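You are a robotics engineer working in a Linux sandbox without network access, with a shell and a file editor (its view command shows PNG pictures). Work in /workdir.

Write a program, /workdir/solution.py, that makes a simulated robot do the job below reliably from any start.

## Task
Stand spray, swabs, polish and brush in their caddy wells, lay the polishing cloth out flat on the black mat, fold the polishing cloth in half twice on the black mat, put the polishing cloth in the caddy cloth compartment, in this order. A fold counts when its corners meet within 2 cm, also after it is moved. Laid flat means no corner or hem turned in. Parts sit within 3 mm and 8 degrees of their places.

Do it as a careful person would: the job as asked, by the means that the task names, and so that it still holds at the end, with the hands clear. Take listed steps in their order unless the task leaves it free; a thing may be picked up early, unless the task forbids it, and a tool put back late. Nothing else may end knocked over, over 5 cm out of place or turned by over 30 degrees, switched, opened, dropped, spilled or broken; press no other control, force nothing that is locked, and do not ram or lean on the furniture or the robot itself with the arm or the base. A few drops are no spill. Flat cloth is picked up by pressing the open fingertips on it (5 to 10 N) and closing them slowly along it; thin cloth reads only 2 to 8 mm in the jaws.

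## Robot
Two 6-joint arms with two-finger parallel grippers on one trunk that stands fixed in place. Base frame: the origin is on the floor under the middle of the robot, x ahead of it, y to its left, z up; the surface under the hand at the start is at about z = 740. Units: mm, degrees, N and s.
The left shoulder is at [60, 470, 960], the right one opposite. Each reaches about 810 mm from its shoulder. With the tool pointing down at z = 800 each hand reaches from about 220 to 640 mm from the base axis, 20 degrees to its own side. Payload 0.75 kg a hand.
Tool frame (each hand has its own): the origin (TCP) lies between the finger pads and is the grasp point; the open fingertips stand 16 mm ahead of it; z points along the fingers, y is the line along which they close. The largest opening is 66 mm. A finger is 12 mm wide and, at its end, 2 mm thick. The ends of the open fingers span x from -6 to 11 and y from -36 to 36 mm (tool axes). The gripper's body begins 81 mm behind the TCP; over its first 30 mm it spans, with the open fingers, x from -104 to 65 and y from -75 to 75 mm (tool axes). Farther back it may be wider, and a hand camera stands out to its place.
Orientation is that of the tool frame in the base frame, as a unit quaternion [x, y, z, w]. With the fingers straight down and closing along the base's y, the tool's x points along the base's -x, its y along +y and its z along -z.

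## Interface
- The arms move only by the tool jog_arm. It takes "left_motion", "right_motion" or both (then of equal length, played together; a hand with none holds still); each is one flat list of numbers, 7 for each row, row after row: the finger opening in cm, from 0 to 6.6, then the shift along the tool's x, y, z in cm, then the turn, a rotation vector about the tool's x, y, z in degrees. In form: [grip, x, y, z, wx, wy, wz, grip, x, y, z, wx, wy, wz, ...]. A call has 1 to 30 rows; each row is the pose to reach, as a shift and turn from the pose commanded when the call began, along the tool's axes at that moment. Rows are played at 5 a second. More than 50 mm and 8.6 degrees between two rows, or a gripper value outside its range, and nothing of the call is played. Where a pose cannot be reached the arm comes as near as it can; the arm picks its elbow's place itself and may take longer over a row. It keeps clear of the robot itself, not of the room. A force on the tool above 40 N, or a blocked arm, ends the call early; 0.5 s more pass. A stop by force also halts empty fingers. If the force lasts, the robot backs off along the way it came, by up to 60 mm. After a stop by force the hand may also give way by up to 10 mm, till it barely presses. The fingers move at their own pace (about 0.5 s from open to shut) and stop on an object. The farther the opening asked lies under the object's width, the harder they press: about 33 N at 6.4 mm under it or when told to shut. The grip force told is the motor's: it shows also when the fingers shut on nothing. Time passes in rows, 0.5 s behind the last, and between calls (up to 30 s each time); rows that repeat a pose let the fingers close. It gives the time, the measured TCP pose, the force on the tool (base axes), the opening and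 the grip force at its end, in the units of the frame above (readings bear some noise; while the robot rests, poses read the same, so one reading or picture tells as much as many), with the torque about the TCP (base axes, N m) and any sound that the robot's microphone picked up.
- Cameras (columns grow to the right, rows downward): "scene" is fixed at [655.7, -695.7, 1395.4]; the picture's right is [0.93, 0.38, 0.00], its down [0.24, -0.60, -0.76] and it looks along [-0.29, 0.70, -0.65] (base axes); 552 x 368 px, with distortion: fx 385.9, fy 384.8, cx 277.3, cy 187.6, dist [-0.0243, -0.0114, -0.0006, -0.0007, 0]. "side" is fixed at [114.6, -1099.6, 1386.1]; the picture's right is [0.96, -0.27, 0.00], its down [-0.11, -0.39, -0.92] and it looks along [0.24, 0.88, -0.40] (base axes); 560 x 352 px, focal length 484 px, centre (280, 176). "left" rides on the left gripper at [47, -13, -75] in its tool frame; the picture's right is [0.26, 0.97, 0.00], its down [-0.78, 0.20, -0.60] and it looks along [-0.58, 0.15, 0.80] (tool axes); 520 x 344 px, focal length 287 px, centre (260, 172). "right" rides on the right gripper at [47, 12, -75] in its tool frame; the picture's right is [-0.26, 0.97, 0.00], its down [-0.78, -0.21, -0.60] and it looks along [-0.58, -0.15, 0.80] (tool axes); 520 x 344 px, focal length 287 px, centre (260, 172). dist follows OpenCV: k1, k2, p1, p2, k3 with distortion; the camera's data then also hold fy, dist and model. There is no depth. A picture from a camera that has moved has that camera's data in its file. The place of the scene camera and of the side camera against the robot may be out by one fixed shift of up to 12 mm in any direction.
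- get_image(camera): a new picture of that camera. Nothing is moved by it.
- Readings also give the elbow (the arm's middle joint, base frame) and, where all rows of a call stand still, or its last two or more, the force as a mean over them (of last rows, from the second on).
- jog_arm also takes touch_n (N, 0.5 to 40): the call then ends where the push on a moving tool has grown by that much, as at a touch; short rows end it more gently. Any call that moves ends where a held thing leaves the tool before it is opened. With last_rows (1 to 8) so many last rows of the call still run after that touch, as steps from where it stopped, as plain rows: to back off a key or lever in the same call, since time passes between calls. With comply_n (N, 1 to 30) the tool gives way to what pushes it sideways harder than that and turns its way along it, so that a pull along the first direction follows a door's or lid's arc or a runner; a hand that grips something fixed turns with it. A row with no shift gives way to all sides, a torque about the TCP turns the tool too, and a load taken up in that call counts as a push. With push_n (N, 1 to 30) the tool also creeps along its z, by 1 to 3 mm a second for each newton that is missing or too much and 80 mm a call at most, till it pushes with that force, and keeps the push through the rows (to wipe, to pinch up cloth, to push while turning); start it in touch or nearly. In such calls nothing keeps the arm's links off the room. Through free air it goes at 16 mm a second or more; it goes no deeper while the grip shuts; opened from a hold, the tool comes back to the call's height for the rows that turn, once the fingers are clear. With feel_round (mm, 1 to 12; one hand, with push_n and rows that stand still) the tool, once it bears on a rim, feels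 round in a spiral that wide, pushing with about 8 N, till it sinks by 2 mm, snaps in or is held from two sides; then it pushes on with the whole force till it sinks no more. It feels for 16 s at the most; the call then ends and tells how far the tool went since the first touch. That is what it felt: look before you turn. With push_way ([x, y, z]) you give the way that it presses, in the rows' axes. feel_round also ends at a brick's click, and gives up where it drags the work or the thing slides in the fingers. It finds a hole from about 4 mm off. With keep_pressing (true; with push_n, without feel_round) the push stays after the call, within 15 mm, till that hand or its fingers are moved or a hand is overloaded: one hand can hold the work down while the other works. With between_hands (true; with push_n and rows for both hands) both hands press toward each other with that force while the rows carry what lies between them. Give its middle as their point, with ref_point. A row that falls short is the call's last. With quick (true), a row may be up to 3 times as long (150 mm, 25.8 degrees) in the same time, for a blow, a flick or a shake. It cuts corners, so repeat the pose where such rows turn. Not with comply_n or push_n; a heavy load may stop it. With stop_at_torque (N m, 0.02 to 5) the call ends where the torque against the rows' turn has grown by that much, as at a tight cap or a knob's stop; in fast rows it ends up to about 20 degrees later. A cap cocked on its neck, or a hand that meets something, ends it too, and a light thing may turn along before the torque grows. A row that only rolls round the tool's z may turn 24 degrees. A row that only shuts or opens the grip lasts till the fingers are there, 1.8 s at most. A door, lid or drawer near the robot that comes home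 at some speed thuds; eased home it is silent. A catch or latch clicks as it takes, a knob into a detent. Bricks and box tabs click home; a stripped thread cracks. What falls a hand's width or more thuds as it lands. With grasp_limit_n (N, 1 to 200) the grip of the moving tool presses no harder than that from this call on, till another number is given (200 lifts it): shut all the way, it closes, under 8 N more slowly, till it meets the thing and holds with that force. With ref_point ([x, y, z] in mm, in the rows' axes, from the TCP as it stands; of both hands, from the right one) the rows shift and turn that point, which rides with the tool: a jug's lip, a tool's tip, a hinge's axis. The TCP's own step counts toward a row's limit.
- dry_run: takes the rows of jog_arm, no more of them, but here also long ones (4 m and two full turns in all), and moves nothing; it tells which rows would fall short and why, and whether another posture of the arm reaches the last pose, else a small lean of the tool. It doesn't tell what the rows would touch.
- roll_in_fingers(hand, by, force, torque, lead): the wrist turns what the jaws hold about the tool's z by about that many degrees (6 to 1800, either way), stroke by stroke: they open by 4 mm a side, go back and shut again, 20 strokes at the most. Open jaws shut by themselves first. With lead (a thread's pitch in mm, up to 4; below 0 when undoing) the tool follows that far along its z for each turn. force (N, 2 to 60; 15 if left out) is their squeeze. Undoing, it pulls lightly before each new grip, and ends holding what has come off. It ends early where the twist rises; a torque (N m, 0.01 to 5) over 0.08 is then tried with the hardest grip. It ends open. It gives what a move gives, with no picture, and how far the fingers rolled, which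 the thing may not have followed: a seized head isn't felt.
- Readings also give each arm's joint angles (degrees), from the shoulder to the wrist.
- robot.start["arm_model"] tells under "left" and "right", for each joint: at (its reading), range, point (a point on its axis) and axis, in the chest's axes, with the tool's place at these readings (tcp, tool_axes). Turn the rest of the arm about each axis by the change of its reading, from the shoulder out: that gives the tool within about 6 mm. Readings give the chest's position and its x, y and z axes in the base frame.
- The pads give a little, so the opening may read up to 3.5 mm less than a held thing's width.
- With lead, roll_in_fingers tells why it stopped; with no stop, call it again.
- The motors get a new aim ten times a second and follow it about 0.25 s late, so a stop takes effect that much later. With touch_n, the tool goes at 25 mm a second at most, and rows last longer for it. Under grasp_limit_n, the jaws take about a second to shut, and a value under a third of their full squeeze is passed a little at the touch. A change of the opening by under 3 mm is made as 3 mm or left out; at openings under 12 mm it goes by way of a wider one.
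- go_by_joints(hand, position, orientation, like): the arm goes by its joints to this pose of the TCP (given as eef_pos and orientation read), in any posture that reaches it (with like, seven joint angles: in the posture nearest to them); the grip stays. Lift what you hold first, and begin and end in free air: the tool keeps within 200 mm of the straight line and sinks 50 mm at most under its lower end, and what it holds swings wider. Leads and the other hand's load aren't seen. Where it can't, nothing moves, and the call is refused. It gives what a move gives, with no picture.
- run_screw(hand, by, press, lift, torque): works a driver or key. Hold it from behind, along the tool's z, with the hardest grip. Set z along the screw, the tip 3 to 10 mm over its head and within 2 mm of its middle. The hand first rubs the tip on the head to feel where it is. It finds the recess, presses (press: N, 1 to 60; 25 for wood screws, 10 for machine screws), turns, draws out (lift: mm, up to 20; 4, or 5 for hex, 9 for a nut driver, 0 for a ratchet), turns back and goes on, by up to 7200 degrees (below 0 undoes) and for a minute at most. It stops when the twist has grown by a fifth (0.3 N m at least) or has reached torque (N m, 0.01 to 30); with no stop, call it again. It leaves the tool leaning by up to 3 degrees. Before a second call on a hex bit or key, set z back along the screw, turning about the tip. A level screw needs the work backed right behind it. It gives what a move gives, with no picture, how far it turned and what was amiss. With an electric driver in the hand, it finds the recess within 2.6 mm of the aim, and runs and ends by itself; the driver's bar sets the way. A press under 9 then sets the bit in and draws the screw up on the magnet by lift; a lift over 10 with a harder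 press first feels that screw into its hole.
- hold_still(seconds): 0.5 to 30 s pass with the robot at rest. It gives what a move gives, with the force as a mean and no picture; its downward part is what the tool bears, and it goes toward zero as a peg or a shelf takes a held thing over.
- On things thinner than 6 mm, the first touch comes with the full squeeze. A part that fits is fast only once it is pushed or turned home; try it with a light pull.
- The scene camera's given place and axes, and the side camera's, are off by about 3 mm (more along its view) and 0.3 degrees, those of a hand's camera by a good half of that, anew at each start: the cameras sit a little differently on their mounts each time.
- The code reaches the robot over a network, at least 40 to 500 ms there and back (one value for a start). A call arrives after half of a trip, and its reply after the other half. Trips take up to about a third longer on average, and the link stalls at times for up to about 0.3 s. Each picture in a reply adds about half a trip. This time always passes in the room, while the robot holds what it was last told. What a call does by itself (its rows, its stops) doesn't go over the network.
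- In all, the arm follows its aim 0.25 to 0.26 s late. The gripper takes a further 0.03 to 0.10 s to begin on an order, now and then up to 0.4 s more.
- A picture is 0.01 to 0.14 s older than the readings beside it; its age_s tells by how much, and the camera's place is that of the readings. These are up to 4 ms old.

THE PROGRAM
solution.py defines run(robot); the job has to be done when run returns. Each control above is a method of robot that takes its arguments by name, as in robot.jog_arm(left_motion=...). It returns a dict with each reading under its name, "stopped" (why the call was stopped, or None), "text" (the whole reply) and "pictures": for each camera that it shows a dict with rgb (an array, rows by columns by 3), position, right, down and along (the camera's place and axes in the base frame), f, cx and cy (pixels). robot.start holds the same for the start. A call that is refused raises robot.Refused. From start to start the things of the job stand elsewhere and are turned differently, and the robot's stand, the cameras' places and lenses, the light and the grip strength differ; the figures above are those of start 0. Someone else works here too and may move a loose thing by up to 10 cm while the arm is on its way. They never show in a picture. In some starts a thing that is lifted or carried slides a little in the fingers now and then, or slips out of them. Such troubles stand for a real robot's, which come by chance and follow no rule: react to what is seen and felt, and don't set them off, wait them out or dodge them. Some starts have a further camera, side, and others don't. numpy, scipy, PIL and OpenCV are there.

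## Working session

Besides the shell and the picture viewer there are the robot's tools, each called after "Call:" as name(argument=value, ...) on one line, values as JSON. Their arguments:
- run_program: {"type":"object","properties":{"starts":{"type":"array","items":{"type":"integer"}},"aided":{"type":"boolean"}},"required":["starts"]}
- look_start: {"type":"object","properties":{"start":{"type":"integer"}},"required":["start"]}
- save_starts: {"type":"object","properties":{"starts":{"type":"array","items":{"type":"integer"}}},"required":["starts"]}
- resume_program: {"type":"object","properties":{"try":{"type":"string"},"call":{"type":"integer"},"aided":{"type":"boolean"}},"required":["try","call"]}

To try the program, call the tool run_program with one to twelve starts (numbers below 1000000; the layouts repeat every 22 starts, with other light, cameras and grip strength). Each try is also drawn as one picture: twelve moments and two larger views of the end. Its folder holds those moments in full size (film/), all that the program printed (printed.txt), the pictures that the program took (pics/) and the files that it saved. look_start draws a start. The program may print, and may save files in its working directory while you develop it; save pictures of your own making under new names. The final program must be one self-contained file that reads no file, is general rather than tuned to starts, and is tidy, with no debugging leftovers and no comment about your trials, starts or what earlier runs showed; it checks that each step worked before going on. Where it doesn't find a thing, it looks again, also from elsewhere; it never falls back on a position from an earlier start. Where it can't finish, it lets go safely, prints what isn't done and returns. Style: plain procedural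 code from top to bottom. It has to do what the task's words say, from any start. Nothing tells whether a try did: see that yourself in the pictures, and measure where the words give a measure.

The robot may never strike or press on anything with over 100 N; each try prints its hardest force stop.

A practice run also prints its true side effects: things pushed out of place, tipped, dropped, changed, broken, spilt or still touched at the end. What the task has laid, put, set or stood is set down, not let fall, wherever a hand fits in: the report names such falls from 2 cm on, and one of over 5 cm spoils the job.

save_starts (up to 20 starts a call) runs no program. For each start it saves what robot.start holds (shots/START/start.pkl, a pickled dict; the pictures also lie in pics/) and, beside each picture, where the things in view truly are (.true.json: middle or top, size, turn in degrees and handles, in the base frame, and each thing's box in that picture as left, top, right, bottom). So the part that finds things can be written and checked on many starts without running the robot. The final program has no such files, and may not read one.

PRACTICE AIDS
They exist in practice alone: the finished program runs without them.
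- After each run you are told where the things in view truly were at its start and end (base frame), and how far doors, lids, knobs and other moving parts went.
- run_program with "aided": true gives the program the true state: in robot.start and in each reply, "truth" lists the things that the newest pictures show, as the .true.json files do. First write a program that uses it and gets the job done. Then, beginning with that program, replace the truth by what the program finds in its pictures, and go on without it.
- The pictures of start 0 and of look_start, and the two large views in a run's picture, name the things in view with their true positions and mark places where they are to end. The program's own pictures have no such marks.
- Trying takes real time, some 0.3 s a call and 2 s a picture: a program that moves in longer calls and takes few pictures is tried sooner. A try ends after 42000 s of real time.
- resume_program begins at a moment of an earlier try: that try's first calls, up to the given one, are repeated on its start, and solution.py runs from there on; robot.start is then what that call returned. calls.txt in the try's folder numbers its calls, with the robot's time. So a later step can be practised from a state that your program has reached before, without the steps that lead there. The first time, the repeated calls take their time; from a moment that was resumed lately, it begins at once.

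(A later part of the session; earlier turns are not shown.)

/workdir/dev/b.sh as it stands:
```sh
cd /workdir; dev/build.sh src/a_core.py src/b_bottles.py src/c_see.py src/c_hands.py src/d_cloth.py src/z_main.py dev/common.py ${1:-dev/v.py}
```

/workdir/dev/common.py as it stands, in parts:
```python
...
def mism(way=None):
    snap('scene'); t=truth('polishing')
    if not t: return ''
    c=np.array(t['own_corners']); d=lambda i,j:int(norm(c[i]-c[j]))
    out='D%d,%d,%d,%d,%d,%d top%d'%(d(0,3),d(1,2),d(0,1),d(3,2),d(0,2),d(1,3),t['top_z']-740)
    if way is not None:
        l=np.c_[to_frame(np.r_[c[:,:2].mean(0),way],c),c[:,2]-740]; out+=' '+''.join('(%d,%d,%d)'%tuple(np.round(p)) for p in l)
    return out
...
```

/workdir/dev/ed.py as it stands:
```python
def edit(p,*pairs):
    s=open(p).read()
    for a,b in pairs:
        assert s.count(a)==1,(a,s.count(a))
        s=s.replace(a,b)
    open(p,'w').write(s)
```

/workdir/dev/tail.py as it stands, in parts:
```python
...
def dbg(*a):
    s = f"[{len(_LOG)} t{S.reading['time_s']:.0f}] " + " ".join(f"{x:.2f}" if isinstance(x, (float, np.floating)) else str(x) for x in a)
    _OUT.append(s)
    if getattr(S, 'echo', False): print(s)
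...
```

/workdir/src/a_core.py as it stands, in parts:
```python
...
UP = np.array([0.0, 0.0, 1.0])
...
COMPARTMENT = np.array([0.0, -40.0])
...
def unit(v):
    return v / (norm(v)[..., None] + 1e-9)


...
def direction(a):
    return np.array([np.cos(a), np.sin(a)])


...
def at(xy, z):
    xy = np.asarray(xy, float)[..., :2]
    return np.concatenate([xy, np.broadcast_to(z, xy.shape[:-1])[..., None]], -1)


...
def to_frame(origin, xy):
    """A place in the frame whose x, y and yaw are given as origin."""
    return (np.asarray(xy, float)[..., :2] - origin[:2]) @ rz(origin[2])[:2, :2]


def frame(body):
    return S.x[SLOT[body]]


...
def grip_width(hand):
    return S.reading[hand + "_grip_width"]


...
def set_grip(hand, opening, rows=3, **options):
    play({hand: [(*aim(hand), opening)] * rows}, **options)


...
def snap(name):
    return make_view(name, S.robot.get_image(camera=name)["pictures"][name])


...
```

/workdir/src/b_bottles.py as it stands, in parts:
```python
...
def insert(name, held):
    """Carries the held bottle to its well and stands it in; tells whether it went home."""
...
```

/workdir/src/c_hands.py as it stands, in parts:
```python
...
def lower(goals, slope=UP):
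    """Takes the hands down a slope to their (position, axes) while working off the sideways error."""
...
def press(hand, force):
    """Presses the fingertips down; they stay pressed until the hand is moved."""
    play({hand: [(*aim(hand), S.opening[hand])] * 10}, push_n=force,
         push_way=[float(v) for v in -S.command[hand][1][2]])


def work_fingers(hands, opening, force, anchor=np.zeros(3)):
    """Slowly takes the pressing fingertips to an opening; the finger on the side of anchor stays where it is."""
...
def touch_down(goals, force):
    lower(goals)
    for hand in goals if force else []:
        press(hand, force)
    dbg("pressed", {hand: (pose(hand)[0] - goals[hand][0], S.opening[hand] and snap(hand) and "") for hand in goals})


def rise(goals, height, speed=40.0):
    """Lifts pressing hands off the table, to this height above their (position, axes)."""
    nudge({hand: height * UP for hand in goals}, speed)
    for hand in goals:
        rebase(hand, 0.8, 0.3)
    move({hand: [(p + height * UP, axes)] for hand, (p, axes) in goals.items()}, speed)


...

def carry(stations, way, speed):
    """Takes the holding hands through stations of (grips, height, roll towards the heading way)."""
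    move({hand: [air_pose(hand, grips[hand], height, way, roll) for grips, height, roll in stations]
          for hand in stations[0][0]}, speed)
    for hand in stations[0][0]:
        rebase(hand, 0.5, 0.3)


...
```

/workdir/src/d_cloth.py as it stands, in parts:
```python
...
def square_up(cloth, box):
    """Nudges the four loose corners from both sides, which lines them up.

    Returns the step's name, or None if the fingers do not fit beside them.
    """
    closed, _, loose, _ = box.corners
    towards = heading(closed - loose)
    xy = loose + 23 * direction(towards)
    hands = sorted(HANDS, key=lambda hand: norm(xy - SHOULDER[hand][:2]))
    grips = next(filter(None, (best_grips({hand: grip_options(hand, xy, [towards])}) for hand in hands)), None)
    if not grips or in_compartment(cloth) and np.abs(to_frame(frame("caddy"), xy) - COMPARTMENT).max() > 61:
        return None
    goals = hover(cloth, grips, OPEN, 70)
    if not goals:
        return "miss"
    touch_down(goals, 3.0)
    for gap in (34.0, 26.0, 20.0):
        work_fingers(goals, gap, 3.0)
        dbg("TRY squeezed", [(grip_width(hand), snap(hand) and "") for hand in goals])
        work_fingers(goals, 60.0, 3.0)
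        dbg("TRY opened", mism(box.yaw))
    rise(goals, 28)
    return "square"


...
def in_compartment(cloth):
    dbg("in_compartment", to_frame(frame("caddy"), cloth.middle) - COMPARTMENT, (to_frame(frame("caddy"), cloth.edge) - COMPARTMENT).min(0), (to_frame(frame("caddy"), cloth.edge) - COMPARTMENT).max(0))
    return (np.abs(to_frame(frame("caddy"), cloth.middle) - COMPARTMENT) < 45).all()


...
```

```bash
cd /workdir && python3 - <<'E'
import sys; sys.path.insert(0,'dev')
from ed import edit
edit('src/d_cloth.py',
('''    """Nudges the four loose corners from both sides, which lines them up.

    Returns the step's name, or None if the fingers do not fit beside them.
    """''','''    """Lines up the four loose corners by nudging them from both sides, where the fingers fit, and pats them down.

    Returns the step's name, or None if no hand can get at them.
    """'''),
('''    if not grips or in_compartment(cloth) and np.abs(to_frame(frame("caddy"), xy) - COMPARTMENT).max() > 61:
        return None
''','''    off_middle = np.abs(to_frame(frame("caddy"), xy) - COMPARTMENT).max() if in_compartment(cloth) else 0.0
    if not grips or off_middle > 73:
        return None
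'''),
('''    touch_down(goals, 3.0)
    for gap in (34.0, 26.0, 20.0):
        work_fingers(goals, gap, 3.0)
        dbg("TRY squeezed", [(grip_width(hand), snap(hand) and "") for hand in goals])
        work_fingers(goals, 60.0, 3.0)
        dbg("TRY opened", mism(box.yaw))
    rise(goals, 28)
    return "square"
''','''    if off_middle < 61:
        touch_down(goals, 3.0)
        for gap in (34.0, 26.0, 20.0):
            work_fingers(goals, gap, 3.0)
            dbg("TRY squeezed", [(grip_width(hand), snap(hand) and "") for hand in goals])
            work_fingers(goals, 60.0, 3.0)
            dbg("TRY opened", mism(box.yaw))
        rise(goals, 28)
    pat_down(goals, -11 * at(direction(towards), 0))
    return "square"
'''))
edit('src/c_hands.py',
('''def carry(stations, way, speed):''','''def pat_down(goals, shift):
    """Presses the shut fingertips down beside their goals, coming in along the shift so that no corner turns over."""
    pats = {hand: (p + shift, axes) for hand, (p, axes) in goals.items()}
    for hand in pats:
        set_grip(hand, 0.0)
        lower(pats, UP - 0.55 * unit(shift))
        press(hand, 3.0)
    rise(pats, 28)


def carry(stations, way, speed):'''))
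E
cat src/a_core.py
```

```text
"""Stands four bottles in their caddy wells, then spreads, folds and stows the polishing cloth.

Lengths are in mm and angles in radians unless a name says otherwise. Poses are true poses in the
base frame: the arms' joint offsets are estimated from the edges of the mat and the caddy.
"""
from itertools import permutations, product, takewhile
from types import SimpleNamespace

import cv2
import numpy as np
from scipy.ndimage import gaussian_filter1d, map_coordinates, maximum_filter1d
from scipy.spatial.transform import Rotation

HANDS = ("left", "right")
UP = np.array([0.0, 0.0, 1.0])
TABLE = 740.0
OPEN = 66.0
TIP = 16.0
SHOULDER = {"left": np.array([60.0, 470.0, 960.0]), "right": np.array([60.0, -470.0, 960.0])}
UPPER_ARM = np.array([59.55, 0.0, 300.0])
FOREARM = 300.0
WRIST_TO_TCP = 200.0
REACH = 588.0
TRUNK_FRONT, TRUNK_SIDE, TRUNK_TOP = 226.0, 300.0, 1045.0
HAND_CAMERA = {"left": (np.array([47.0, -13.0, -75.0]), np.array([-0.577, 0.154, 0.802])),
               "right": (np.array([47.0, 13.0, -75.0]), np.array([-0.577, -0.154, 0.802]))}

MAT_HALF = np.array([235.0, 198.0])
CADDY_HALF = np.array([102.0, 142.0])
CADDY_TOP = TABLE + 26.0
CADDY_FLOOR = TABLE + 4.0
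COMPARTMENT = np.array([0.0, -40.0])
# x, y and radius of each well in the caddy's frame
WELLS = {"spray": (73.5, 99.4, 16.35), "swabs": (23.5, 99.4, 13.45),
         "polish": (-24.3, 99.4, 12.5), "brush": (-69.15, 99.4, 9.5)}

# Layout of the estimated state: per hand six joint offsets and the camera's turn and shift,
# the scene camera's turn and shift, and x, y and yaw of the mat and of the caddy.
SLOT = {"left": slice(0, 12), "right": slice(12, 24), "scene": slice(24, 30),
        "mat": slice(30, 33), "caddy": slice(33, 36)}
HAND_SIGMA = np.r_[[0.017] * 3, [0.045] * 3, [0.003] * 3, [1.5] * 3]
STATE_SIGMA = np.r_[HAND_SIGMA, HAND_SIGMA, [0.006] * 3, [7.0] * 3, [15.0, 15.0, 0.04] * 2]
JOINT_PLAY = 0.002

S = SimpleNamespace()


class Unfinished(Exception):
    """A step could not be done."""


# ---------------------------------------------------------------- geometry

def rot(vector):
    return Rotation.from_rotvec(vector).as_matrix()


def rotvec(matrix):
    return Rotation.from_matrix(matrix).as_rotvec()


def rz(a):
    return np.array([[np.cos(a), -np.sin(a), 0], [np.sin(a), np.cos(a), 0], [0, 0, 1]])


def ry(a):
    return np.array([[np.cos(a), 0, np.sin(a)], [0, 1, 0], [-np.sin(a), 0, np.cos(a)]])


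def norm(v):
    return np.linalg.norm(v, axis=-1)


def unit(v):
    return v / (norm(v)[..., None] + 1e-9)


def heading(v):
    return np.arctan2(v[1], v[0])


def direction(a):
    return np.array([np.cos(a), np.sin(a)])


def wrap(a):
    return (a + np.pi) % (2 * np.pi) - np.pi


def ramp(value, low, high):
    return np.clip((value - low) / (high - low), 0, 1)


def at(xy, z):
    xy = np.asarray(xy, float)[..., :2]
    return np.concatenate([xy, np.broadcast_to(z, xy.shape[:-1])[..., None]], -1)


def from_frame(origin, xy):
    return np.asarray(xy, float) @ rz(origin[2])[:2, :2].T + origin[:2]


def to_frame(origin, xy):
    """A place in the frame whose x, y and yaw are given as origin."""
    return (np.asarray(xy, float)[..., :2] - origin[:2]) @ rz(origin[2])[:2, :2]


def frame(body):
    return S.x[SLOT[body]]


def tool_axes(yaw, lean=0.0):
    """Fingers down, leaning towards the heading yaw and closing level, across that heading."""
    return rz(yaw) @ ry(np.pi - lean)


def outward(hand, point):
    """The heading from the hand's shoulder to a point."""
    return heading(point[:2] - SHOULDER[hand][:2])


def tipped(axes, way, angle):
    """Tips the fingers towards the heading way."""
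    return rot(angle * np.array([np.sin(way), -np.cos(way), 0])) @ axes


def leaning(hand, point, yaw, lean):
    """Fingers closing across the heading yaw, then leaning away from the shoulder."""
    return tipped(tool_axes(yaw), outward(hand, point), lean)


def forward(hand, q):
    upper = rz(q[0]) @ ry(q[1])
    fore = upper @ ry(q[2])
    axes = fore @ rz(q[3]) @ ry(q[4]) @ rz(q[5])
    return SHOULDER[hand] + upper @ UPPER_ARM + FOREARM * fore[:, 2] + WRIST_TO_TCP * axes[:, 2], axes


def inverse(hand, p, axes):
    wrist = p - WRIST_TO_TCP * axes[:, 2] - SHOULDER[hand]
    a, b, d = norm(UPPER_ARM), FOREARM, norm(wrist)
    slope = np.arctan2(norm(wrist[:2]), wrist[2])
    upper = slope - np.arccos(np.clip((a * a + d * d - b * b) / (2 * a * d), -1, 1))
    fore = slope + np.arccos(np.clip((b * b + d * d - a * a) / (2 * b * d), -1, 1))
    shoulder = upper - np.arctan2(UPPER_ARM[0], UPPER_ARM[2])
    rest = (rz(heading(wrist)) @ ry(fore)).T @ axes
    roll = wrap(2 * heading(rest[:, 2])) / 2
    rest = rz(-roll) @ rest
    return np.array([heading(wrist), shoulder, fore - shoulder, roll,
                     np.arctan2(rest[0, 2], rest[2, 2]), np.arctan2(rest[1, 0], rest[1, 1])])


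def reachable(hand, p, axes):
    """The pose lies well inside the arm's range and away from the stretched wrist."""
    if not 190 < norm(p - WRIST_TO_TCP * axes[:, 2] - SHOULDER[hand]) < REACH:
        return False
    q = np.degrees(inverse(hand, p, axes))
    p, axes = as_read(hand, p, axes)
    x, y, z = p - WRIST_TO_TCP * axes[:, 2]
    at_trunk = x < TRUNK_FRONT and abs(y) < TRUNK_SIDE and z < TRUNK_TOP
    return not at_trunk and q[1] < 66 and 10 < q[4] < 118 and abs(q[3]) < 70 and abs(q[5]) < 160


def offset_pose(hand, q, offsets, p, axes):
    """Carries a pose that rides on the hand along with a change of the joint angles q."""
    (p0, axes0), (p1, axes1) = forward(hand, q), forward(hand, q + offsets)
    turn = axes1 @ axes0.T
    return p1 + turn @ (p - p0), turn @ axes


# ---------------------------------------------------------------- moving the arms

def joints(hand):
    q = np.radians(S.reading[hand + "_joint angles"])[[0, 1, 3, 4, 5, 6]]
    return q * [-1, 1, 1, -1, 1, -1] if hand == "left" else q


def pose(hand):
    """Where the tool truly is."""
    axes = Rotation.from_quat(S.reading[hand + "_orientation"]).as_matrix()
    return offset_pose(hand, joints(hand), S.x[SLOT[hand]][:6], np.array(S.reading[hand + "_eef_pos"]), axes)


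def as_read(hand, p, axes):
    return offset_pose(hand, inverse(hand, p, axes), -S.x[SLOT[hand]][:6], p, axes)


def aim(hand):
    """The true pose that the present command stands for."""
    p, axes = S.command[hand]
    return offset_pose(hand, inverse(hand, p, axes), S.x[SLOT[hand]][:6], p, axes)


def rebase(hand, gain=1.0, turn_gain=0.0):
    """Takes a share of the tool's lag behind its command into the following moves."""
    p, axes = S.command[hand]
    read_axes = Rotation.from_quat(S.reading[hand + "_orientation"]).as_matrix()
    S.command[hand] = (p + gain * (np.array(S.reading[hand + "_eef_pos"]) - p),
                       rot(turn_gain * rotvec(read_axes @ axes.T)) @ axes)


def grip_width(hand):
    return S.reading[hand + "_grip_width"]


def play(rows, **options):
    """Plays rows of (position, axes, opening) for each hand; returns why it stopped, or None."""
    for first in range(0, max(map(len, rows.values())), 30):
        motions, last = {}, {}
        for hand, poses in rows.items():
            p0, axes0 = S.command[hand]
            motion = []
            for p, axes, opening in poses[first:first + 30]:
                p, axes = as_read(hand, p, axes)
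                motion += [opening / 10, *(axes0.T @ (p - p0) / 10), *np.degrees(rotvec(axes0.T @ axes))]
                last[hand] = (p, axes), opening
            motions[hand + "_motion"] = [float(v) for v in motion]
        S.reading = S.robot.jog_arm(**motions, **options)
        for hand in rows:
            S.command[hand], S.opening[hand] = last[hand]
            if S.reading["stopped"]:
                rebase(hand, 1.0, 1.0)
        if S.reading["stopped"]:
            return S.reading["stopped"]
    return None


def move(paths, speed=200.0, openings=None, **options):
    """Moves one or both hands in step along straight lines through lists of (position, axes)."""
    rows = {hand: [] for hand in paths}
    now = {hand: aim(hand) for hand in paths}
    for goals in zip(*paths.values()):
        goals = dict(zip(paths, goals))
        turns = {hand: rotvec(goals[hand][1] @ now[hand][1].T) for hand in paths}
        count = max(max(norm(goals[hand][0] - now[hand][0]) / (speed / 5), norm(turns[hand]) / 0.125)
                    for hand in paths)
        for hand, (p, axes) in now.items():
            opening = float((openings or {}).get(hand, S.opening[hand]))
            for s in np.linspace(0, 1, int(count) + 2)[1:]:
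                rows[hand].append((p + s * (goals[hand][0] - p), rot(s * turns[hand]) @ axes, opening))
        now = goals
    return play(rows, **options)


def go(hand, p, axes=None, speed=200.0, opening=None, **options):
    axes = aim(hand)[1] if axes is None else axes
    openings = None if opening is None else {hand: opening}
    return move({hand: [(np.asarray(p, float), axes)]}, speed, openings, **options)


def settle(goals, tolerance=1.5, tries=4):
    """Works off the joints' friction until each hand is at its (position, axes)."""
    for _ in range(tries):
        if all(norm(pose(hand)[0] - goal[0]) < tolerance for hand, goal in goals.items()):
            break
        for hand in goals:
            rebase(hand, 0.85, 0.5)
        move({hand: [goal] for hand, goal in goals.items()})


def set_grip(hand, opening, rows=3, **options):
    play({hand: [(*aim(hand), opening)] * rows}, **options)


def travel(hand, p, axes, clear, speed=200.0, opening=None):
    """Goes to a pose by way of the height clear."""
    p0, axes0 = aim(hand)
    path = [(at(p0, clear), axes0)] if p0[2] < clear - 5 else []
    path += [(at(p, clear), axes)] if p[2] < clear - 5 else []
    stopped = move({hand: path + [(p, axes)]}, speed, None if opening is None else {hand: opening})
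    if not stopped:
        rebase(hand, 0.4, 0.3)
    return stopped


def park(*hands):
    """Takes the empty hands back to their own sides, high above the table, and opens them."""
    paths = {}
    for hand in hands:
        p, axes = aim(hand)
        side = np.sign(SHOULDER[hand][1])
        inward = at(unit(SHOULDER[hand][:2] - p[:2]), 0) * 25 * (norm(SHOULDER[hand][:2] - p[:2]) > 500)
        paths[hand] = [(at(p + inward, max(p[2], TABLE + 160)), axes),
                       (np.array([330.0, side * 340, TABLE + 290]), tool_axes(-side * 0.45))]
    move(paths, openings={hand: OPEN for hand in hands})


# ---------------------------------------------------------------- cameras

def finger_free(hand, opening, shape):
    """The pixels of a hand camera that its fingers do not cover."""
    a = np.array([263 - 1.45 * opening, 107 - 0.36 * opening])
    b = np.array([263 + 1.40 * opening, 107 + 0.35 * opening])
    shut = OPEN - opening
    fingers = [[a + [8, -8], [0, np.interp(opening, [40, 66], [104, 84])], [0, 344],
                [56 + 2.9 * shut, 344], a + [9, 30]],
               [b + [0, -9], [520, 208 - 0.27 * shut], [520, 344], [371 - 1.9 * shut, 344], b + [-19, 20]]]
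    free = np.ones(shape, np.float32)
    for finger in fingers:
        cv2.fillPoly(free, [np.round(finger).astype(np.int32)], 0)
    return free if hand == "left" else np.ascontiguousarray(free[:, ::-1])


def make_view(name, picture):
    rgb = (picture["rgb"] * S.balance[name]).astype(np.float32)
    mean = rgb.mean(2) + 10
    view = SimpleNamespace(
        name=name, raw=picture["rgb"], rgb=rgb, light=mean, colourful=(rgb.max(2) - rgb.min(2)) / mean,
        warm=(rgb[..., 0] - rgb[..., 2]) / mean, free=np.ones(mean.shape, np.float32),
        f=np.array([picture["f"], picture.get("fy", picture["f"])]),
        centre=np.array([picture["cx"], picture["cy"]]) - 0.5, dist=picture.get("dist", np.zeros(5)),
        given=(np.array(picture["position"], float), Rotation.from_matrix(
            np.array([picture["right"], picture["down"], picture["along"]]).T).as_matrix()))
    if name in HANDS:
        view.q = joints(name)
        view.free = finger_free(name, grip_width(name), mean.shape)
        if grip_width(name) > OPEN - 1:
            # the mounts vary, so pixels next to the grey fingers count only once they have shown a colour
            S.lit[name] = np.maximum(S.lit[name], view.free * (view.colourful > 0.45) * (mean > 100))
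            view.free = np.maximum(cv2.erode(view.free, np.ones((33, 11))), cv2.erode(S.lit[name], np.ones((3, 3))))
    view.p, view.axes = camera_pose(view, S.x)
    return view


def camera_pose(view, x, play_in_joints=0.0):
    own = x[SLOT[view.name]]
    p, axes = view.given
    p, axes = p + axes @ own[-3:], axes @ rot(own[-6:-3])
    return offset_pose(view.name, view.q, own[:6] + play_in_joints, p, axes) if view.name in HANDS else (p, axes)


def project(view, points, camera=None):
    p, axes = camera or (view.p, view.axes)
    local = (points - p) @ axes
    depth = np.maximum(local[..., 2], 1.0)
    x, y = local[..., 0] / depth, local[..., 1] / depth
    k1, k2, p1, p2, k3 = view.dist
    r = np.minimum(x * x + y * y, 1.5)
    radial = 1 + r * (k1 + r * (k2 + r * k3))
    return np.stack([x * radial + 2 * p1 * x * y + p2 * (r + 2 * x * x),
                     y * radial + p1 * (r + 2 * y * y) + 2 * p2 * x * y], -1) * view.f + view.centre


def sample(image, pixels, order=1):
    return map_coordinates(image, [pixels[..., 1], pixels[..., 0]], order=order, mode="constant")


def table_grid(centre, half, step):
    xs, ys = (np.arange(c - h, c + h + step / 2, step) for c, h in zip(centre, half))
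    return np.stack(np.meshgrid(xs, ys, indexing="ij"), -1)


def view_pose(hand, target, distance, yaw=None, row=0.0):
    """The steepest reachable pose whose camera sees the target from this distance.

    row turns the line of sight from the picture's middle towards its top (radians).
    """
    place, along = HAND_CAMERA[hand]
    sight = place + distance * unit(along + row * np.array([0.78, 1.3 * -along[1], 0.6]))
    yaw = outward(hand, target) if yaw is None else yaw
    for lean in np.radians(np.arange(-24, 40, 4)):
        axes = leaning(hand, target, yaw, lean)
        if reachable(hand, target - axes @ sight, axes):
            return target - axes @ sight, axes
    return None


# ---------------------------------------------------------------- mat, caddy and self-calibration

def outline(half, step):
    """Points on a rectangle's sides, with their outward normals."""
    points, normals = [], []
    for normal in np.array([[1.0, 0], [-1, 0], [0, 1], [0, -1]]):
        length = half @ np.abs(normal[::-1])
        for s in np.linspace(6 - length, length - 6, int(2 * length / step)):
            points.append(normal * half + s * normal[::-1])
            normals.append(normal)
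    return np.array(points), np.array(normals)


def landmarks(view):
    """Edge points of mat, caddy and wells: rows of x, y, normal, z and kind (0 mat, 1 caddy, 2 well)."""
    points, normals = outline(MAT_HALF + 0.3, 10)
    rows = [np.c_[points, normals, np.full(len(points), TABLE), np.zeros(len(points))]]
    points, normals = outline(CADDY_HALF - 0.4, 7)
    wall_seen = ((to_frame(frame("caddy"), view.p) - points) * normals).sum(1) > 0
    rows.append(np.c_[points, normals, np.where(wall_seen, TABLE, CADDY_TOP), np.ones(len(points))])
    normals = direction(np.arange(24) * np.pi / 12).T
    for name, (x, y, radius) in WELLS.items():
        if name not in S.filled:
            rows.append(np.c_[[x, y] + radius * normals, normals, np.full(24, CADDY_TOP), np.full(24, 2)])
    return np.vstack(rows if S.caddy_known else rows[:1])


def landmark_points(marks, x, shift=0.0):
    xy = marks[:, :2] + shift
    return at(np.where(marks[:, 5:] == 0, from_frame(x[SLOT["mat"]], xy), from_frame(x[SLOT["caddy"]], xy)),
              marks[:, 4])


def landmark_pixels(view, marks, x, camera):
    """The landmarks' pixels and their outward normals in the picture."""
    pixels = project(view, landmark_points(marks, x), camera)
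    along = project(view, landmark_points(marks, x, marks[:, [3, 2]] * [-1, 1]), camera) - pixels
    return pixels, unit(along[:, ::-1] * [-1, 1])


def strongest_step(profiles, allowed, offsets, least):
    """Sub-pixel place of the best rising step in each profile (sampled at half pixels)."""
    climb = np.where(allowed, profiles[:, 8:-4] - profiles[:, 4:-8], 0)
    offsets = offsets[6:-6]
    peak = (climb >= np.roll(climb, 1, 1)) & (climb >= np.roll(climb, -1, 1))
    score = peak * np.minimum(climb, 3 * least + 0.2 * climb) * (1 - 0.5 * (offsets / offsets[-1]) ** 2)
    best = score[:, 1:-1].argmax(1) + 1
    rows = np.arange(len(climb))
    a, b, c = climb[rows, best - 1], climb[rows, best], climb[rows, best + 1]
    found = (score[rows, best] > least) & (a > 0) & (c > 0)
    return found, offsets[best] + 0.5 * np.clip((a - c) / (2 * (a - 2 * b + c) - 1e-6), -0.5, 0.5)


def measure_landmarks(view, marks, x, camera, span):
    """Searches across each edge; returns which could be seen, which were found, and where."""
    pixels, normals = landmark_pixels(view, marks, x, camera)
    offsets = np.arange(-span - 3, span + 3.1, 0.5)
    lines = pixels[:, None] + normals[:, None] * offsets[:, None]
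    kind = marks[:, 5:]
    red, light = sample(view.rgb[..., 0], lines), sample(view.light, lines)
    profiles = np.where(kind == 0, red, np.where(kind == 1, red - sample(view.rgb[..., 2], lines), 2 * light))
    free, grey = sample(view.free, lines) > 0.99, sample(view.colourful, lines) < 0.35
    outside = np.where(kind == 2, grey[:, 12:] & (light[:, 12:] < 190), sample(view.warm, lines)[:, 10:-2] > 0.15)
    found, shift = strongest_step(profiles, free[:, :-12] & free[:, 12:] & grey[:, :-12] & outside, offsets, 15)
    return free.all(1), found, pixels + normals * shift[:, None], normals


def jacobian(function, x, steps):
    base = function(x)
    return base, np.array([(function(x + step) - base) / step.sum() for step in np.diag(steps)]).T


def robust_fit(residual, x, prior, covariance, noise, outlier, rounds=3):
    """Gauss-Newton fit with a Gaussian prior; returns the estimate and its covariance."""
    information = np.linalg.inv(covariance)
    steps = 0.01 * np.sqrt(np.diag(covariance))
    for _ in range(rounds):
        r, slope = jacobian(residual, x, steps)
        weighted = slope.T / (1 + (r / outlier) ** 2) / noise ** 2
        hessian = weighted @ slope + information
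        x = x - np.linalg.solve(hessian, weighted @ r + information @ (x - prior))
    return x, np.linalg.inv(hessian)


def coarse_turn(view, marks):
    """The turn of a hand camera that best lays the landmarks on the picture's edges."""
    pixels, normals = landmark_pixels(view, marks, S.x, None)
    near = (np.abs(pixels - view.centre) < view.centre + 60).all(1) & (marks[:, 5] < 2)
    points, normals = landmark_points(marks, S.x)[near][::2], normals[near][::2]
    pivot = forward(view.name, view.q)[0]
    steps = np.radians(np.arange(-9, 9.1, 1.0))
    turns = np.stack(np.meshgrid(steps, steps, steps), -1).reshape(-1, 3)
    pixels = project(view, (points - pivot) @ rot(turns) + pivot)
    colour = cv2.GaussianBlur(np.clip(view.warm, 0.1, 0.4) / 0.3, (0, 0), 2)
    grey = cv2.GaussianBlur((view.colourful < 0.3).astype(np.float32), (0, 0), 2)
    inner, outer = pixels - 3 * normals, pixels + 3 * normals
    fit = (sample(colour, outer, 0) - sample(colour, inner, 0)) * sample(grey, inner, 0) - 0.1
    score = (fit * sample(view.free, inner, 0) * sample(view.free, outer, 0)).sum(1) - 10 * norm(turns)
    turn = rot(turns[score.argmax()])
    return pivot + turn @ (view.p - pivot), turn @ view.axes


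def calibrate(view):
    """Refines the state and the view's pose from the edges in it; notes whether they fit."""
    marks = landmarks(view)
    size = len(S.x)
    prior = np.r_[S.x, np.zeros(6)]
    covariance = np.diag(np.r_[np.zeros(size), np.full(6, JOINT_PLAY ** 2)])
    covariance[:size, :size] = S.covariance
    camera, spans = (view.p, view.axes), (7, 4, 2.5)
    if view.name not in S.calibrated:
        camera, spans = coarse_turn(view, marks) if view.name in HANDS else camera, (12, 7, 4, 2.5)
    x = prior
    for span in spans:
        seen, found, pixels, normals = measure_landmarks(view, marks, x, camera, span)

        def residual(v):
            predicted = project(view, landmark_points(marks[found], v), camera_pose(view, v, v[size:]))
            return ((predicted - pixels[found]) * normals[found]).sum(1)

        if span == 12:
            x, _ = robust_fit(residual, x, prior, covariance, 4.0, 100.0, 2)
        x, fitted = robust_fit(residual, x, prior, covariance, span / 3, span / 5)
        camera = camera_pose(view, x, x[size:])
    good = found.copy()
    good[found] = np.abs(residual(x)) < 1.0
    view.caddy_edges = (good & (marks[:, 5] == 1)).sum()
    surprise = (x - prior) @ np.linalg.solve(covariance, x - prior)
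    view.fits = good.sum() >= max(15, 0.3 * seen.sum()) and surprise < 60
    if not view.fits and seen.sum() > 20: dbg("cal", view.name, good.sum(), seen.sum(), surprise)
    if view.fits:
        S.x, S.covariance = x[:size], fitted[:size, :size]
        view.p, view.axes = camera
        S.calibrated.add(view.name)
        if not S.caddy_known:
            balance_white(view)
    return view


def balance_white(view):
    """Takes the mat's grey as the camera's neutral colour."""
    pixels = project(view, at(from_frame(frame("mat"), table_grid((0, 0), MAT_HALF - 15, 10)), TABLE))
    pixels = pixels[(sample(view.free, pixels) > 0.99) & (sample(view.colourful, pixels) < 0.35)]
    if len(pixels) > 50:
        grey = np.array([np.median(sample(view.rgb[..., k], pixels)) for k in range(3)])
        S.balance[view.name] = S.balance[view.name] * grey.mean() / grey


def snap(name):
    return make_view(name, S.robot.get_image(camera=name)["pictures"][name])


def look(name):
    return calibrate(snap(name))


def search_body(views, body):
    """Finds the mat or the caddy as a grey rectangle in coloured surroundings; returns x, y and yaw."""
    step = 4.0
    grid = table_grid((500, 50), (480, 640), step)
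    half, z = (MAT_HALF, TABLE) if body == "mat" else (CADDY_HALF, CADDY_TOP - 10)
    total = sum(sample(view.free * np.clip((view.colourful - 0.3) / 0.1, -1, 1), project(view, at(grid, z)))
                for view in views)
    colour = np.clip(total, -1, 1).astype(np.float32)
    offsets = table_grid((0, 0), [step * int(norm(half) / step + 8)] * 2, step)
    best = (-np.inf, None)
    for yaw in np.radians(np.arange(-30, 31, 2)):
        beyond = (np.abs(to_frame(np.array([0, 0, yaw]), offsets)) - half).max(-1)
        kernel = 1.0 * ((beyond > 0) & (beyond < 16)) - 1.0 * ((beyond < 0) & (beyond > -16)) - 0.05 * (beyond < 0)
        score = cv2.filter2D(colour, -1, (kernel / np.abs(kernel).sum()).astype(np.float32),
                             borderType=cv2.BORDER_CONSTANT)
        i, j = np.unravel_index(score.argmax(), score.shape)
        if score[i, j] > best[0]:
            best = (score[i, j], np.r_[grid[i, j], yaw])
    return best[1]


def loosen(body, place, yaw):
    """Widens the uncertainty of a body that may have moved."""
    S.covariance[SLOT[body], SLOT[body]] += np.diag(np.array([place, place, yaw]) ** 2)


def snap_at(hand, target, distance, yaw=None, row=0.0):
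    """Takes a hand's camera to where it sees the target, or a place nearer to its shoulder."""
    inward = at(unit(SHOULDER[hand][:2] - target[:2]), 0)
    for shift in (0, 40, -40, 80, -80, 120, 160, 200, 260):
        goal = view_pose(hand, target + shift * inward, distance, yaw, row)
        if goal:
            travel(hand, *goal, clear=TABLE + 170)
            break
    return snap(hand)


def find_mat():
    """Finds the mat, and calibrates the cameras on its corners."""
    views = [snap("scene")]
    for _ in range(2):
        S.x[SLOT["mat"]] = search_body(views, "mat")
        if calibrate(views[0]).fits:
            break
        views = [snap("scene")] + [snap_at(hand, at((450, SHOULDER[hand][1] / 5), TABLE), 420) for hand in HANDS]
        park(*HANDS)
    for hand in HANDS:
        side = np.sign(SHOULDER[hand][1])
        for xy, distance, turn in (((-170, 150), 330, 0.0), ((130, 150), 400, 0.5), ((-170, 150), 260, -0.7)):
            target = at(from_frame(frame("mat"), np.multiply(xy, [1, side])), TABLE)
            calibrate(snap_at(hand, target, distance, outward(hand, target) + side * turn))
        park(hand)
        if hand not in S.calibrated:
            raise Unfinished("the black mat was not found")


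def find_caddy():
    """Finds the caddy beside the mat from three places above it."""
    S.caddy_known = False
    for distance in (380, 440):
        views = [snap_at("left", at(from_frame(frame("mat"), xy), TABLE), distance, row=row)
                 for xy, row in (((-60, 260), 0.1), ((60, 350), 0.25), ((-40, 430), 0.1))]
        S.x[SLOT["caddy"]] = search_body(views, "caddy")
        S.covariance[SLOT["caddy"]] = S.covariance[:, SLOT["caddy"]] = 0
        loosen("caddy", 8, 0.04)
        S.caddy_known = True
        dbg("caddy", frame("caddy"), truth("disc") and truth("disc")["centre"])
        if sum(calibrate(view).caddy_edges for view in views) > 50:
            return
        S.caddy_known = False
    raise Unfinished("the caddy was not found")


def begin(robot):
    S.robot, S.reading = robot, robot.start
    S.x, S.covariance = np.zeros(len(STATE_SIGMA)), np.diag(STATE_SIGMA ** 2)
    S.command = {hand: pose(hand) for hand in HANDS}
    S.opening = {hand: OPEN for hand in HANDS}
    S.balance = {name: np.ones(3) for name in (*HANDS, "scene")}
    S.lit = dict.fromkeys(HANDS, 0)
    S.calibrated, S.filled, S.bottles, S.caddy_known = set(), set(), {}, False
```

```bash
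cd /workdir && cat src/b_bottles.py
```

```text
# ---------------------------------------------------------------- finding the bottles

# body and cap: radius, lowest and highest point of the cylinder; hold: height of the grasp point
BOTTLES = {
    "spray": SimpleNamespace(body=(16.0, 3, 73), cap=(6.0, 92, 102), colours=("white", "blue"), hold=64),
    "swabs": SimpleNamespace(body=(13.0, 3, 70), cap=(13.5, 72, 82), colours=("green", "white"), hold=62),
    "polish": SimpleNamespace(body=(12.0, 3, 55), cap=(7.5, 63, 74), colours=("yellow", "black"), hold=52),
    "brush": SimpleNamespace(body=(8.8, 3, 55), cap=(7.7, 66, 80), colours=("red", "black"), hold=52),
}
# the mix of red, green and blue in which each colour stands out from table, mat and caddy
INK = {"white": (0, 0, 1), "blue": (-1, 0, 1), "green": (-1, 1, 0), "yellow": (0, 1, -1), "red": (1, -1, 0),
       "black": (0, -1, 0)}


def colour_map(view, colour):
    """How much each pixel has this colour, from 0 to 1."""
    r, g, b = np.moveaxis(view.rgb / view.light[..., None], -1, 0)
    if colour == "blue":
        return ramp(b - g, 0.22, 0.38) * ramp(b - r, 0.35, 0.55)
    if colour == "green":
        return ramp(g - np.maximum(r, b), 0.25, 0.5)
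    if colour == "yellow":
        return ramp(g - b, 0.44, 0.62) * ramp(-np.abs(r - g - 0.3), -0.4, -0.28)
    if colour == "red":
        return ramp(r - g, 0.42, 0.7) * ramp(b - g, -0.5, -0.38)
    if colour == "black":
        return ramp(-view.light, -160, -125) * ramp(-view.colourful, -0.5, -0.33)
    return ramp(view.light, 125, 160) * ramp(-view.colourful, -0.38, -0.25)


def bottle_evidence(view, name, feet, axis):
    """For each foot: how well the picture shows this bottle there, and how much of it is in sight."""
    bottle = BOTTLES[name]
    body, cap = (colour_map(view, colour) for colour in bottle.colours)
    if name == "spray":
        body = np.maximum(body, cap)
    height = (view.p - feet) @ axis
    towards = view.p - feet - height[:, None] * axis
    distance, towards = norm(towards), unit(towards)
    side = np.cross(axis, towards)

    def share(image, places, hiding):
        h, t, s = np.array(places, float).T[..., None]
        pixels = project(view, feet + h[..., None] * axis + t[..., None] * towards + s[..., None] * side)
        seen = sample(view.free, pixels, 0)
        for radius, low, top in hiding:
            for level in np.linspace(low, top, 4):
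                way = (level - h) / (height - h)
                seen = seen * ((way < 0) | (np.hypot(t + way * (distance - t), s * (1 - way)) > radius + 1))
        return (sample(image, pixels) * seen).sum(0) / np.maximum(seen.sum(0), 1), seen.mean(0)

    radius, _, top = bottle.body
    heights = np.linspace(18, top - 4, 6)
    inner, seen = share(body, [(h, t * radius, s * radius) for h in heights
                               for t, s in ((0.7, -0.6), (0.9, 0), (0.7, 0.6))], [bottle.cap])
    outer, _ = share(body, [(h, 0, s * (radius + 5)) for h in heights for s in (-1, 1)]
                     + [(0, radius + 6, 0), (0, radius + 12, 0)], [bottle.body, bottle.cap])
    radius, _, top = bottle.cap
    crown, cap_seen = share(cap, [(top - 2, *(radius * 0.6 * direction(a))) for a in range(6)], [])
    return np.sqrt(np.maximum(inner - outer, 0) * (0.05 + 0.95 * crown)), seen * cap_seen


def search_bottle(views, name, centre=(450, 150), half=(290, 470), lying=False):
    """The best score, foot and axis for a bottle standing or lying in an area of the table."""
    radius, _, top = BOTTLES[name].body
    middles = at(table_grid(centre, half, 3.0).reshape(-1, 2), TABLE + (radius if lying else top / 2))
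    coloured = sum(sample(colour_map(view, colour), project(view, middles), 0) for view in views
                   for colour in BOTTLES[name].colours if colour != "black")
    x, y = to_frame(frame("mat"), middles).T
    middles = middles[(coloured > 0.4) & (x > -280) & (y < 560)]
    axes = at(direction(np.radians(np.arange(0, 360, 10))).T, 0) if lying else UP[None]
    best = (0.0, None, None)
    for axis in axes if len(middles) else []:
        feet = middles - axis * top / 2
        fits, seen = np.moveaxis([bottle_evidence(view, name, feet, axis) for view in views], 1, 0)
        score = (fits * seen).sum(0) / (seen.sum(0) + 0.2)
        if score.max() > best[0]:
            best = (score.max(), feet[score.argmax()], axis)
    dbg("search", name, lying, *best)
    return best


def bottle_outline(name, foot, axis, eye):
    """Points on the silhouette of body and cap as seen from eye, the way along it and the way into it."""
    towards = eye - foot - ((eye - foot) @ axis) * axis
    distance, towards = norm(towards), unit(towards)
    side = np.cross(axis, towards)
    rows = []
    for (radius, low, top), end in ((BOTTLES[name].body, 1), (BOTTLES[name].cap, -1)):
        angle = np.arccos(min(radius / distance, 0.95))
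        for sign in (-1, 1):
            radial = np.cos(angle) * towards + sign * np.sin(angle) * side
            rows += [(foot + h * axis + radius * radial, axis, -radial)
                     for h in np.linspace(low + 2, top - 2, 10 + 5 * end)]
        for angle in np.linspace(-1.1, 1.1, 13):
            radial = end * (np.cos(angle) * towards + np.sin(angle) * side)
            rim = foot + (1.5 if end > 0 else top - 0.3) * axis + (radius - 0.2) * radial
            rows.append((rim, np.cross(axis, radial), -radial))
    return np.moveaxis(np.array(rows), 1, 0)


def fit_bottle(view, name, foot, axis, shifts, turns, spans=(6, 4, 2.5)):
    """Fits a bottle's silhouette. The rows of shifts and turns span one sigma of its freedom.

    The turns are about the grasp point. Returns foot, axis and the share of the outline that fits.
    """
    freedom = np.array([np.r_[v, 0, 0, 0] for v in shifts] + [np.r_[0, 0, 0, v] for v in turns])
    hold = BOTTLES[name].hold
    body, cap = (view.rgb @ INK[colour] for colour in BOTTLES[name].colours)

    def placed(v):
        change = v @ freedom
        turned = rot(change[3:]) @ axis
        return foot + change[:3] + hold * (axis - turned), turned

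    x = np.zeros(len(freedom))
    for span in spans:
        points, tangents, inward = bottle_outline(name, *placed(x), view.p)
        pixels = project(view, points)
        normals = unit((project(view, points + tangents) - pixels)[:, ::-1] * [-1, 1])
        normals *= np.sign(((project(view, points + inward) - pixels) * normals).sum(1))[:, None]
        offsets = np.arange(-span - 3, span + 3.1, 0.5)
        lines = pixels[:, None] + normals[:, None] * offsets[:, None]
        free = sample(view.free, lines) > 0.99
        profiles = np.r_[sample(body, lines[:43]), sample(cap, lines[43:])]
        found, shift = strongest_step(profiles, free[:, :-12] & free[:, 12:], offsets, 10)
        edges = pixels + normals * shift[:, None]

        def residual(v):
            return ((project(view, bottle_outline(name, *placed(v), view.p)[0]) - edges) * normals).sum(1)[found]

        x, _ = robust_fit(residual, x, np.zeros(len(x)), np.eye(len(x)), span / 2, span / 3)
    return (*placed(x), (np.abs(residual(x)) < 1.5).sum() / max(free[:, 6:-6].all(1).sum(), 20))


def sight_bottle(view, name, reach=130):
    """Updates a standing bottle's place from one picture; tells whether it was seen."""
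    score, *found = search_bottle([view], name, S.bottles[name][0][:2], (reach, reach))
    if score > 0.4:
        foot, axis, quality = fit_bottle(view, name, *found, 3 * np.eye(3)[:2], [])
        dbg("sight", name, foot, quality, truth(TRUE[name]) and truth(TRUE[name])["centre"])
        S.bottles[name] = (foot, axis) if quality > 0.4 else found
    return score > 0.4


def survey():
    """Looks over the table until every bottle that is not in its well has been seen."""
    names = [name for name in BOTTLES if name not in S.filled]
    views = []
    for x, yaw in ((320, 0.0), (450, -0.5), (290, -1.2), (580, None)):
        views += [calibrate(snap_at("left", at((x, y), TABLE + 30), 340, yaw, 0.36)) for y in range(420, -90, -100)]
        best = {name: search_bottle(views, name) for name in names}
        for name in names:
            if best[name][0] < 0.55:
                best[name] = max(best[name], search_bottle(views, name, lying=True), key=lambda option: option[0])
            S.bottles[name] = best[name][1:] if best[name][0] > 0.25 else None
        if min(option[0] for option in best.values()) > 0.5:
            return


# ---------------------------------------------------------------- standing the bottles in their wells

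def well_rim(name):
    return at(from_frame(frame("caddy"), WELLS[name][:2]), CADDY_TOP)


def other_bottles(name):
    """Place, radius and top of every other bottle."""
    return [(place[0][:2], BOTTLES[other].body[0], place[0][2] + BOTTLES[other].cap[2] * place[1][2])
            for other, place in S.bottles.items() if other != name and place]


def grasp_axes(name, point):
    """The most upright reachable tool axes that keep the open fingers away from the other bottles."""
    best = (-np.inf, None)
    for turn in np.radians(np.arange(-75, 76, 7.5)):
        for lean in np.radians(np.arange(0, 41, 4)):
            axes = tool_axes(outward("left", point) + turn, lean)
            if all(reachable("left", point + height * UP, axes) for height in (0, 50, 110)):
                room = 25.0
                for xy, radius, top in other_bottles(name):
                    x, y = np.abs(to_frame(np.r_[point[:2], outward("left", point) + turn], xy))
                    half_span = BOTTLES[name].body[0] + 16 + 0.45 * max(top + TIP - point[2], 0)
                    room = min(room, norm(np.maximum([x - 18, y - half_span], 0)) - radius)
                best = max(best, (room - 4 * abs(turn) - 60 * lean, axes), key=lambda option: option[0])
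                break
    return best[1]


def creep(hand, goal, axes, step=4.0, free_above=0.0):
    """Goes straight down in short steps while working off the sideways error.

    Below the height free_above it ends where the hand no longer follows; tells whether it arrived.
    """
    height = pose(hand)[0][2]
    while height > goal[2] + 0.01:
        height = max(height - step, goal[2])
        free = pose(hand)[0][2] > free_above
        lag = pose(hand)[0][2] - aim(hand)[0][2]
        rebase(hand, np.array([0.7, 0.7, 0.7 * free]), 0.3 * free)
        if go(hand, at(goal, height), axes, speed=5 * step + 5) or (not free and lag > 7):
            return False
    return abs(pose(hand)[0][2] - goal[2]) < 4


def pick_standing(name):
    """Takes a standing bottle; returns its foot and axis in the tool's frame, or None."""
    bottle = BOTTLES[name]
    opening = min(2 * bottle.body[0] + 26, OPEN)
    for _ in range(4):
        foot = S.bottles[name][0]
        point = foot + bottle.hold * UP
        axes = grasp_axes(name, point)
        if axes is None:
            return None
        above = max([TABLE + bottle.cap[2]] + [top for xy, _, top in other_bottles(name) if norm(xy - foot[:2]) < 110])
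        back = -35 * direction(heading(-axes[:, 0]))
        travel("left", at(point[:2] + back, above + 45), axes, TABLE + 150, opening=OPEN)
        if not sight_bottle(look("left"), name):
            return None
        if norm(S.bottles[name][0] - foot) > 20:
            continue
        foot = S.bottles[name][0]
        go("left", at(foot, above + 30), axes, 120, opening)
        settle({"left": (at(foot, above + 30), axes)}, 2.5, 2)
        if not sight_bottle(look("left"), name, 24) or norm(S.bottles[name][0] - foot) > 8:
            continue
        point = S.bottles[name][0] + bottle.hold * UP
        if go("left", point + 16 * UP, axes, 70):
            go("left", at(point, above + 45))
            continue
        creep("left", point, axes, 8)
        settle({"left": (point, axes)}, 1.8, 2)
        set_grip("left", 2 * bottle.body[0] + 6, 2)
        set_grip("left", 0, 4)
        p, axes = pose("left")
        dbg("grip", name, grip_width("left"), p - point, S.reading["left_finger_force"])
        if holding(name):
            in_tool = axes.T @ (S.bottles[name][0] - p)
            return in_tool - [0, (in_tool + bottle.hold * axes[2])[1], 0], axes[2]
        set_grip("left", opening)
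        go("left", at(point, above + 45))
    return None


def holding(name):
    return -6 < grip_width("left") - 2 * BOTTLES[name].body[0] < 3


def carry_route(name, start, end):
    """A short way for a bottle's foot that stays low and clear of the other bottles."""
    best = (np.inf, None, None)
    for via in [(start + end) / 2] + list(table_grid((start + end) / 2, (150, 150), 30).reshape(-1, 2)):
        route = np.r_[np.linspace(start, via, 20), np.linspace(via, end, 20)]
        height = CADDY_TOP + 32
        for xy, radius, top in other_bottles(name):
            if norm(route - xy).min() < min(radius + 44, norm(start - xy) - 1, norm(end - xy) - 1):
                height = max(height, top + 28)
        in_reach = 220 < norm(via - SHOULDER["left"][:2]) < 570
        cost = norm(via - start) + norm(end - via) + 5 * height + 1000 * (not in_reach)
        best = min(best, (cost, via, height), key=lambda option: option[0])
    return best[1:]


def upright_axes(held, yaw):
    """Tool axes that hold the bottle upright, with the fingers closing across the heading yaw."""
    up = held[1]
    across = unit(np.array([0.0, 1.0, 0.0]) - up[1] * up)
    return rz(yaw) @ np.array([np.cross(across, up), across, up])


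def measure_held(name, held):
    """Looks at the bottle in the hand and at the caddy; returns the bottle's foot and axis in the tool's frame."""
    view = look("left")
    p, axes = pose("left")
    fits = []
    for slide, swing in [(0, 0)] + [(slide, swing) for slide in (0, 7, 14, 21) for swing in (0, -0.15, 0.15)]:
        turn = ry(swing)
        fits.append(fit_bottle(view, name, p + axes @ turn @ (held[0] - slide * held[1]), axes @ turn @ held[1],
                               axes.T * [[3], [1.5], [3]], axes.T[:2] * [[0.015], [0.04]], (10, 6, 4, 2.5)))
        if fits[0][2] > 0.7:
            break
    foot, axis, quality = max(fits, key=lambda fit: fit[2])
    dbg("held", name, axes.T @ (foot - p), axes.T @ axis * 57, quality, len(fits), "off", foot - well_rim(name), truth(TRUE[name]))
    return (axes.T @ (foot - p), axes.T @ axis) if quality > 0.5 else held


def insert(name, held):
    """Carries the held bottle to its well and stands it in; tells whether it went home."""
    p, axes = pose("left")
    start = (p + axes @ held[0])[:2]
    via, height = carry_route(name, start, well_rim(name)[:2])
    yaw = frame("caddy")[2]
    first, last = aim("left")[1], upright_axes(held, yaw)
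    middle = rot(rotvec(last @ first.T) / 2) @ first
    for xy, turned in ((start, first), (via, middle), (well_rim(name), last)):
        go("left", at(xy, height + 6) - turned @ held[0], turned, 130)
        if not holding(name):
            return False
        rebase("left", 0.5, 0.3)
    for _ in range(3):
        for gap in (30, 12, 3):
            axes = upright_axes(held, yaw)
            goal = well_rim(name) + gap * UP - axes @ held[0]
            if pose("left")[0][2] > goal[2] + 24:
                go("left", goal + 14 * UP, axes, 70)
            creep("left", goal, axes, 6 if gap > 10 else 3, free_above=goal[2] - gap + 10)
            held = measure_held(name, held)
        goal = well_rim(name) - axes @ held[0]
        if not creep("left", goal - 14 * UP, axes, 3, free_above=goal[2] + 10):
            dbg("blocked", pose("left")[0] - goal, S.reading["left_wrist_force"])
            feel = {"feel_round": 4} if pose("left")[0][2] > goal[2] - 5 else {}
            play({"left": [(*aim("left"), 0)] * 8}, push_n=7, push_way=[float(v) for v in -axes[2]], **feel)
            rebase("left")
        dbg("sunk", pose("left")[0] - goal, S.reading["left_wrist_force"])
        loosen("caddy", 1.5, 0.01)
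        if pose("left")[0][2] < goal[2] - 8 and norm((pose("left")[0] - goal)[:2]) < 7.5:
            creep("left", at(pose("left")[0], goal[2] - 30), axes, 4, free_above=np.inf)
            dbg("home", pose("left")[0] - goal, S.reading["left_wrist_force"], truth(TRUE[name]))
            return True
        go("left", goal + 30 * UP, axes, 70)
        held = measure_held(name, held)
        if not holding(name):
            return False
        if norm(held[1] - first.T @ UP) > 0.09:
            break
    stand_back(name, held, (start, via), height, heading(-first[:, 0]))
    return False


def stand_back(name, held, route, height, yaw):
    """Stands the held bottle on the table where it came from."""
    axes = upright_axes(held, yaw)
    for xy in (well_rim(name), *route[::-1]):
        go("left", at(xy, height + 6) - axes @ held[0], axes, 130)
        rebase("left", 0.5, 0.3)
    goal = at(route[0], TABLE) - axes @ held[0]
    creep("left", goal - 8 * UP, axes, 4, free_above=goal[2] + 4)


def seated(name):
    """Looks whether the bottle stands on the floor of its well."""
    seat = at(well_rim(name), CADDY_FLOOR)
    view = calibrate(snap_at("left", seat + 40 * UP, 230, frame("caddy")[2] - 0.9, row=-0.15))
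    foot, _, quality = fit_bottle(view, name, seat, UP, np.diag([0.7, 0.7, 5.0]), [])
    shown = bottle_evidence(view, name, seat[None], UP)[0][0]
    dbg("seated", name, foot - seat, quality, shown, truth(TRUE[name]), truth("disc") and truth("disc")["centre"])
    return quality > (0.33 if shown > 0.12 else 0.6) and foot[2] < seat[2] + 4


def stand_bottle(name):
    for _ in range(6):
        if not S.bottles.get(name):
            survey()
        held = S.bottles[name] and S.bottles[name][1][2] > 0.5 and pick_standing(name)
        home = held and insert(name, held)
        rebase("left", np.array([0.7, 0.7, 0.5]))
        go("left", aim("left")[0], opening=2 * BOTTLES[name].body[0] + 22)
        go("left", at(aim("left")[0], TABLE + 170), speed=120)
        set_grip("left", OPEN, 2)
        if home and seated(name):
            S.filled.add(name)
            S.bottles[name] = (at(well_rim(name), CADDY_FLOOR), UP)
            return
        dbg("RETRY", name, held, home, truth(TRUE[name]))
        S.bottles[name] = None
    raise Unfinished(f"the {name} would not go into its well")
```

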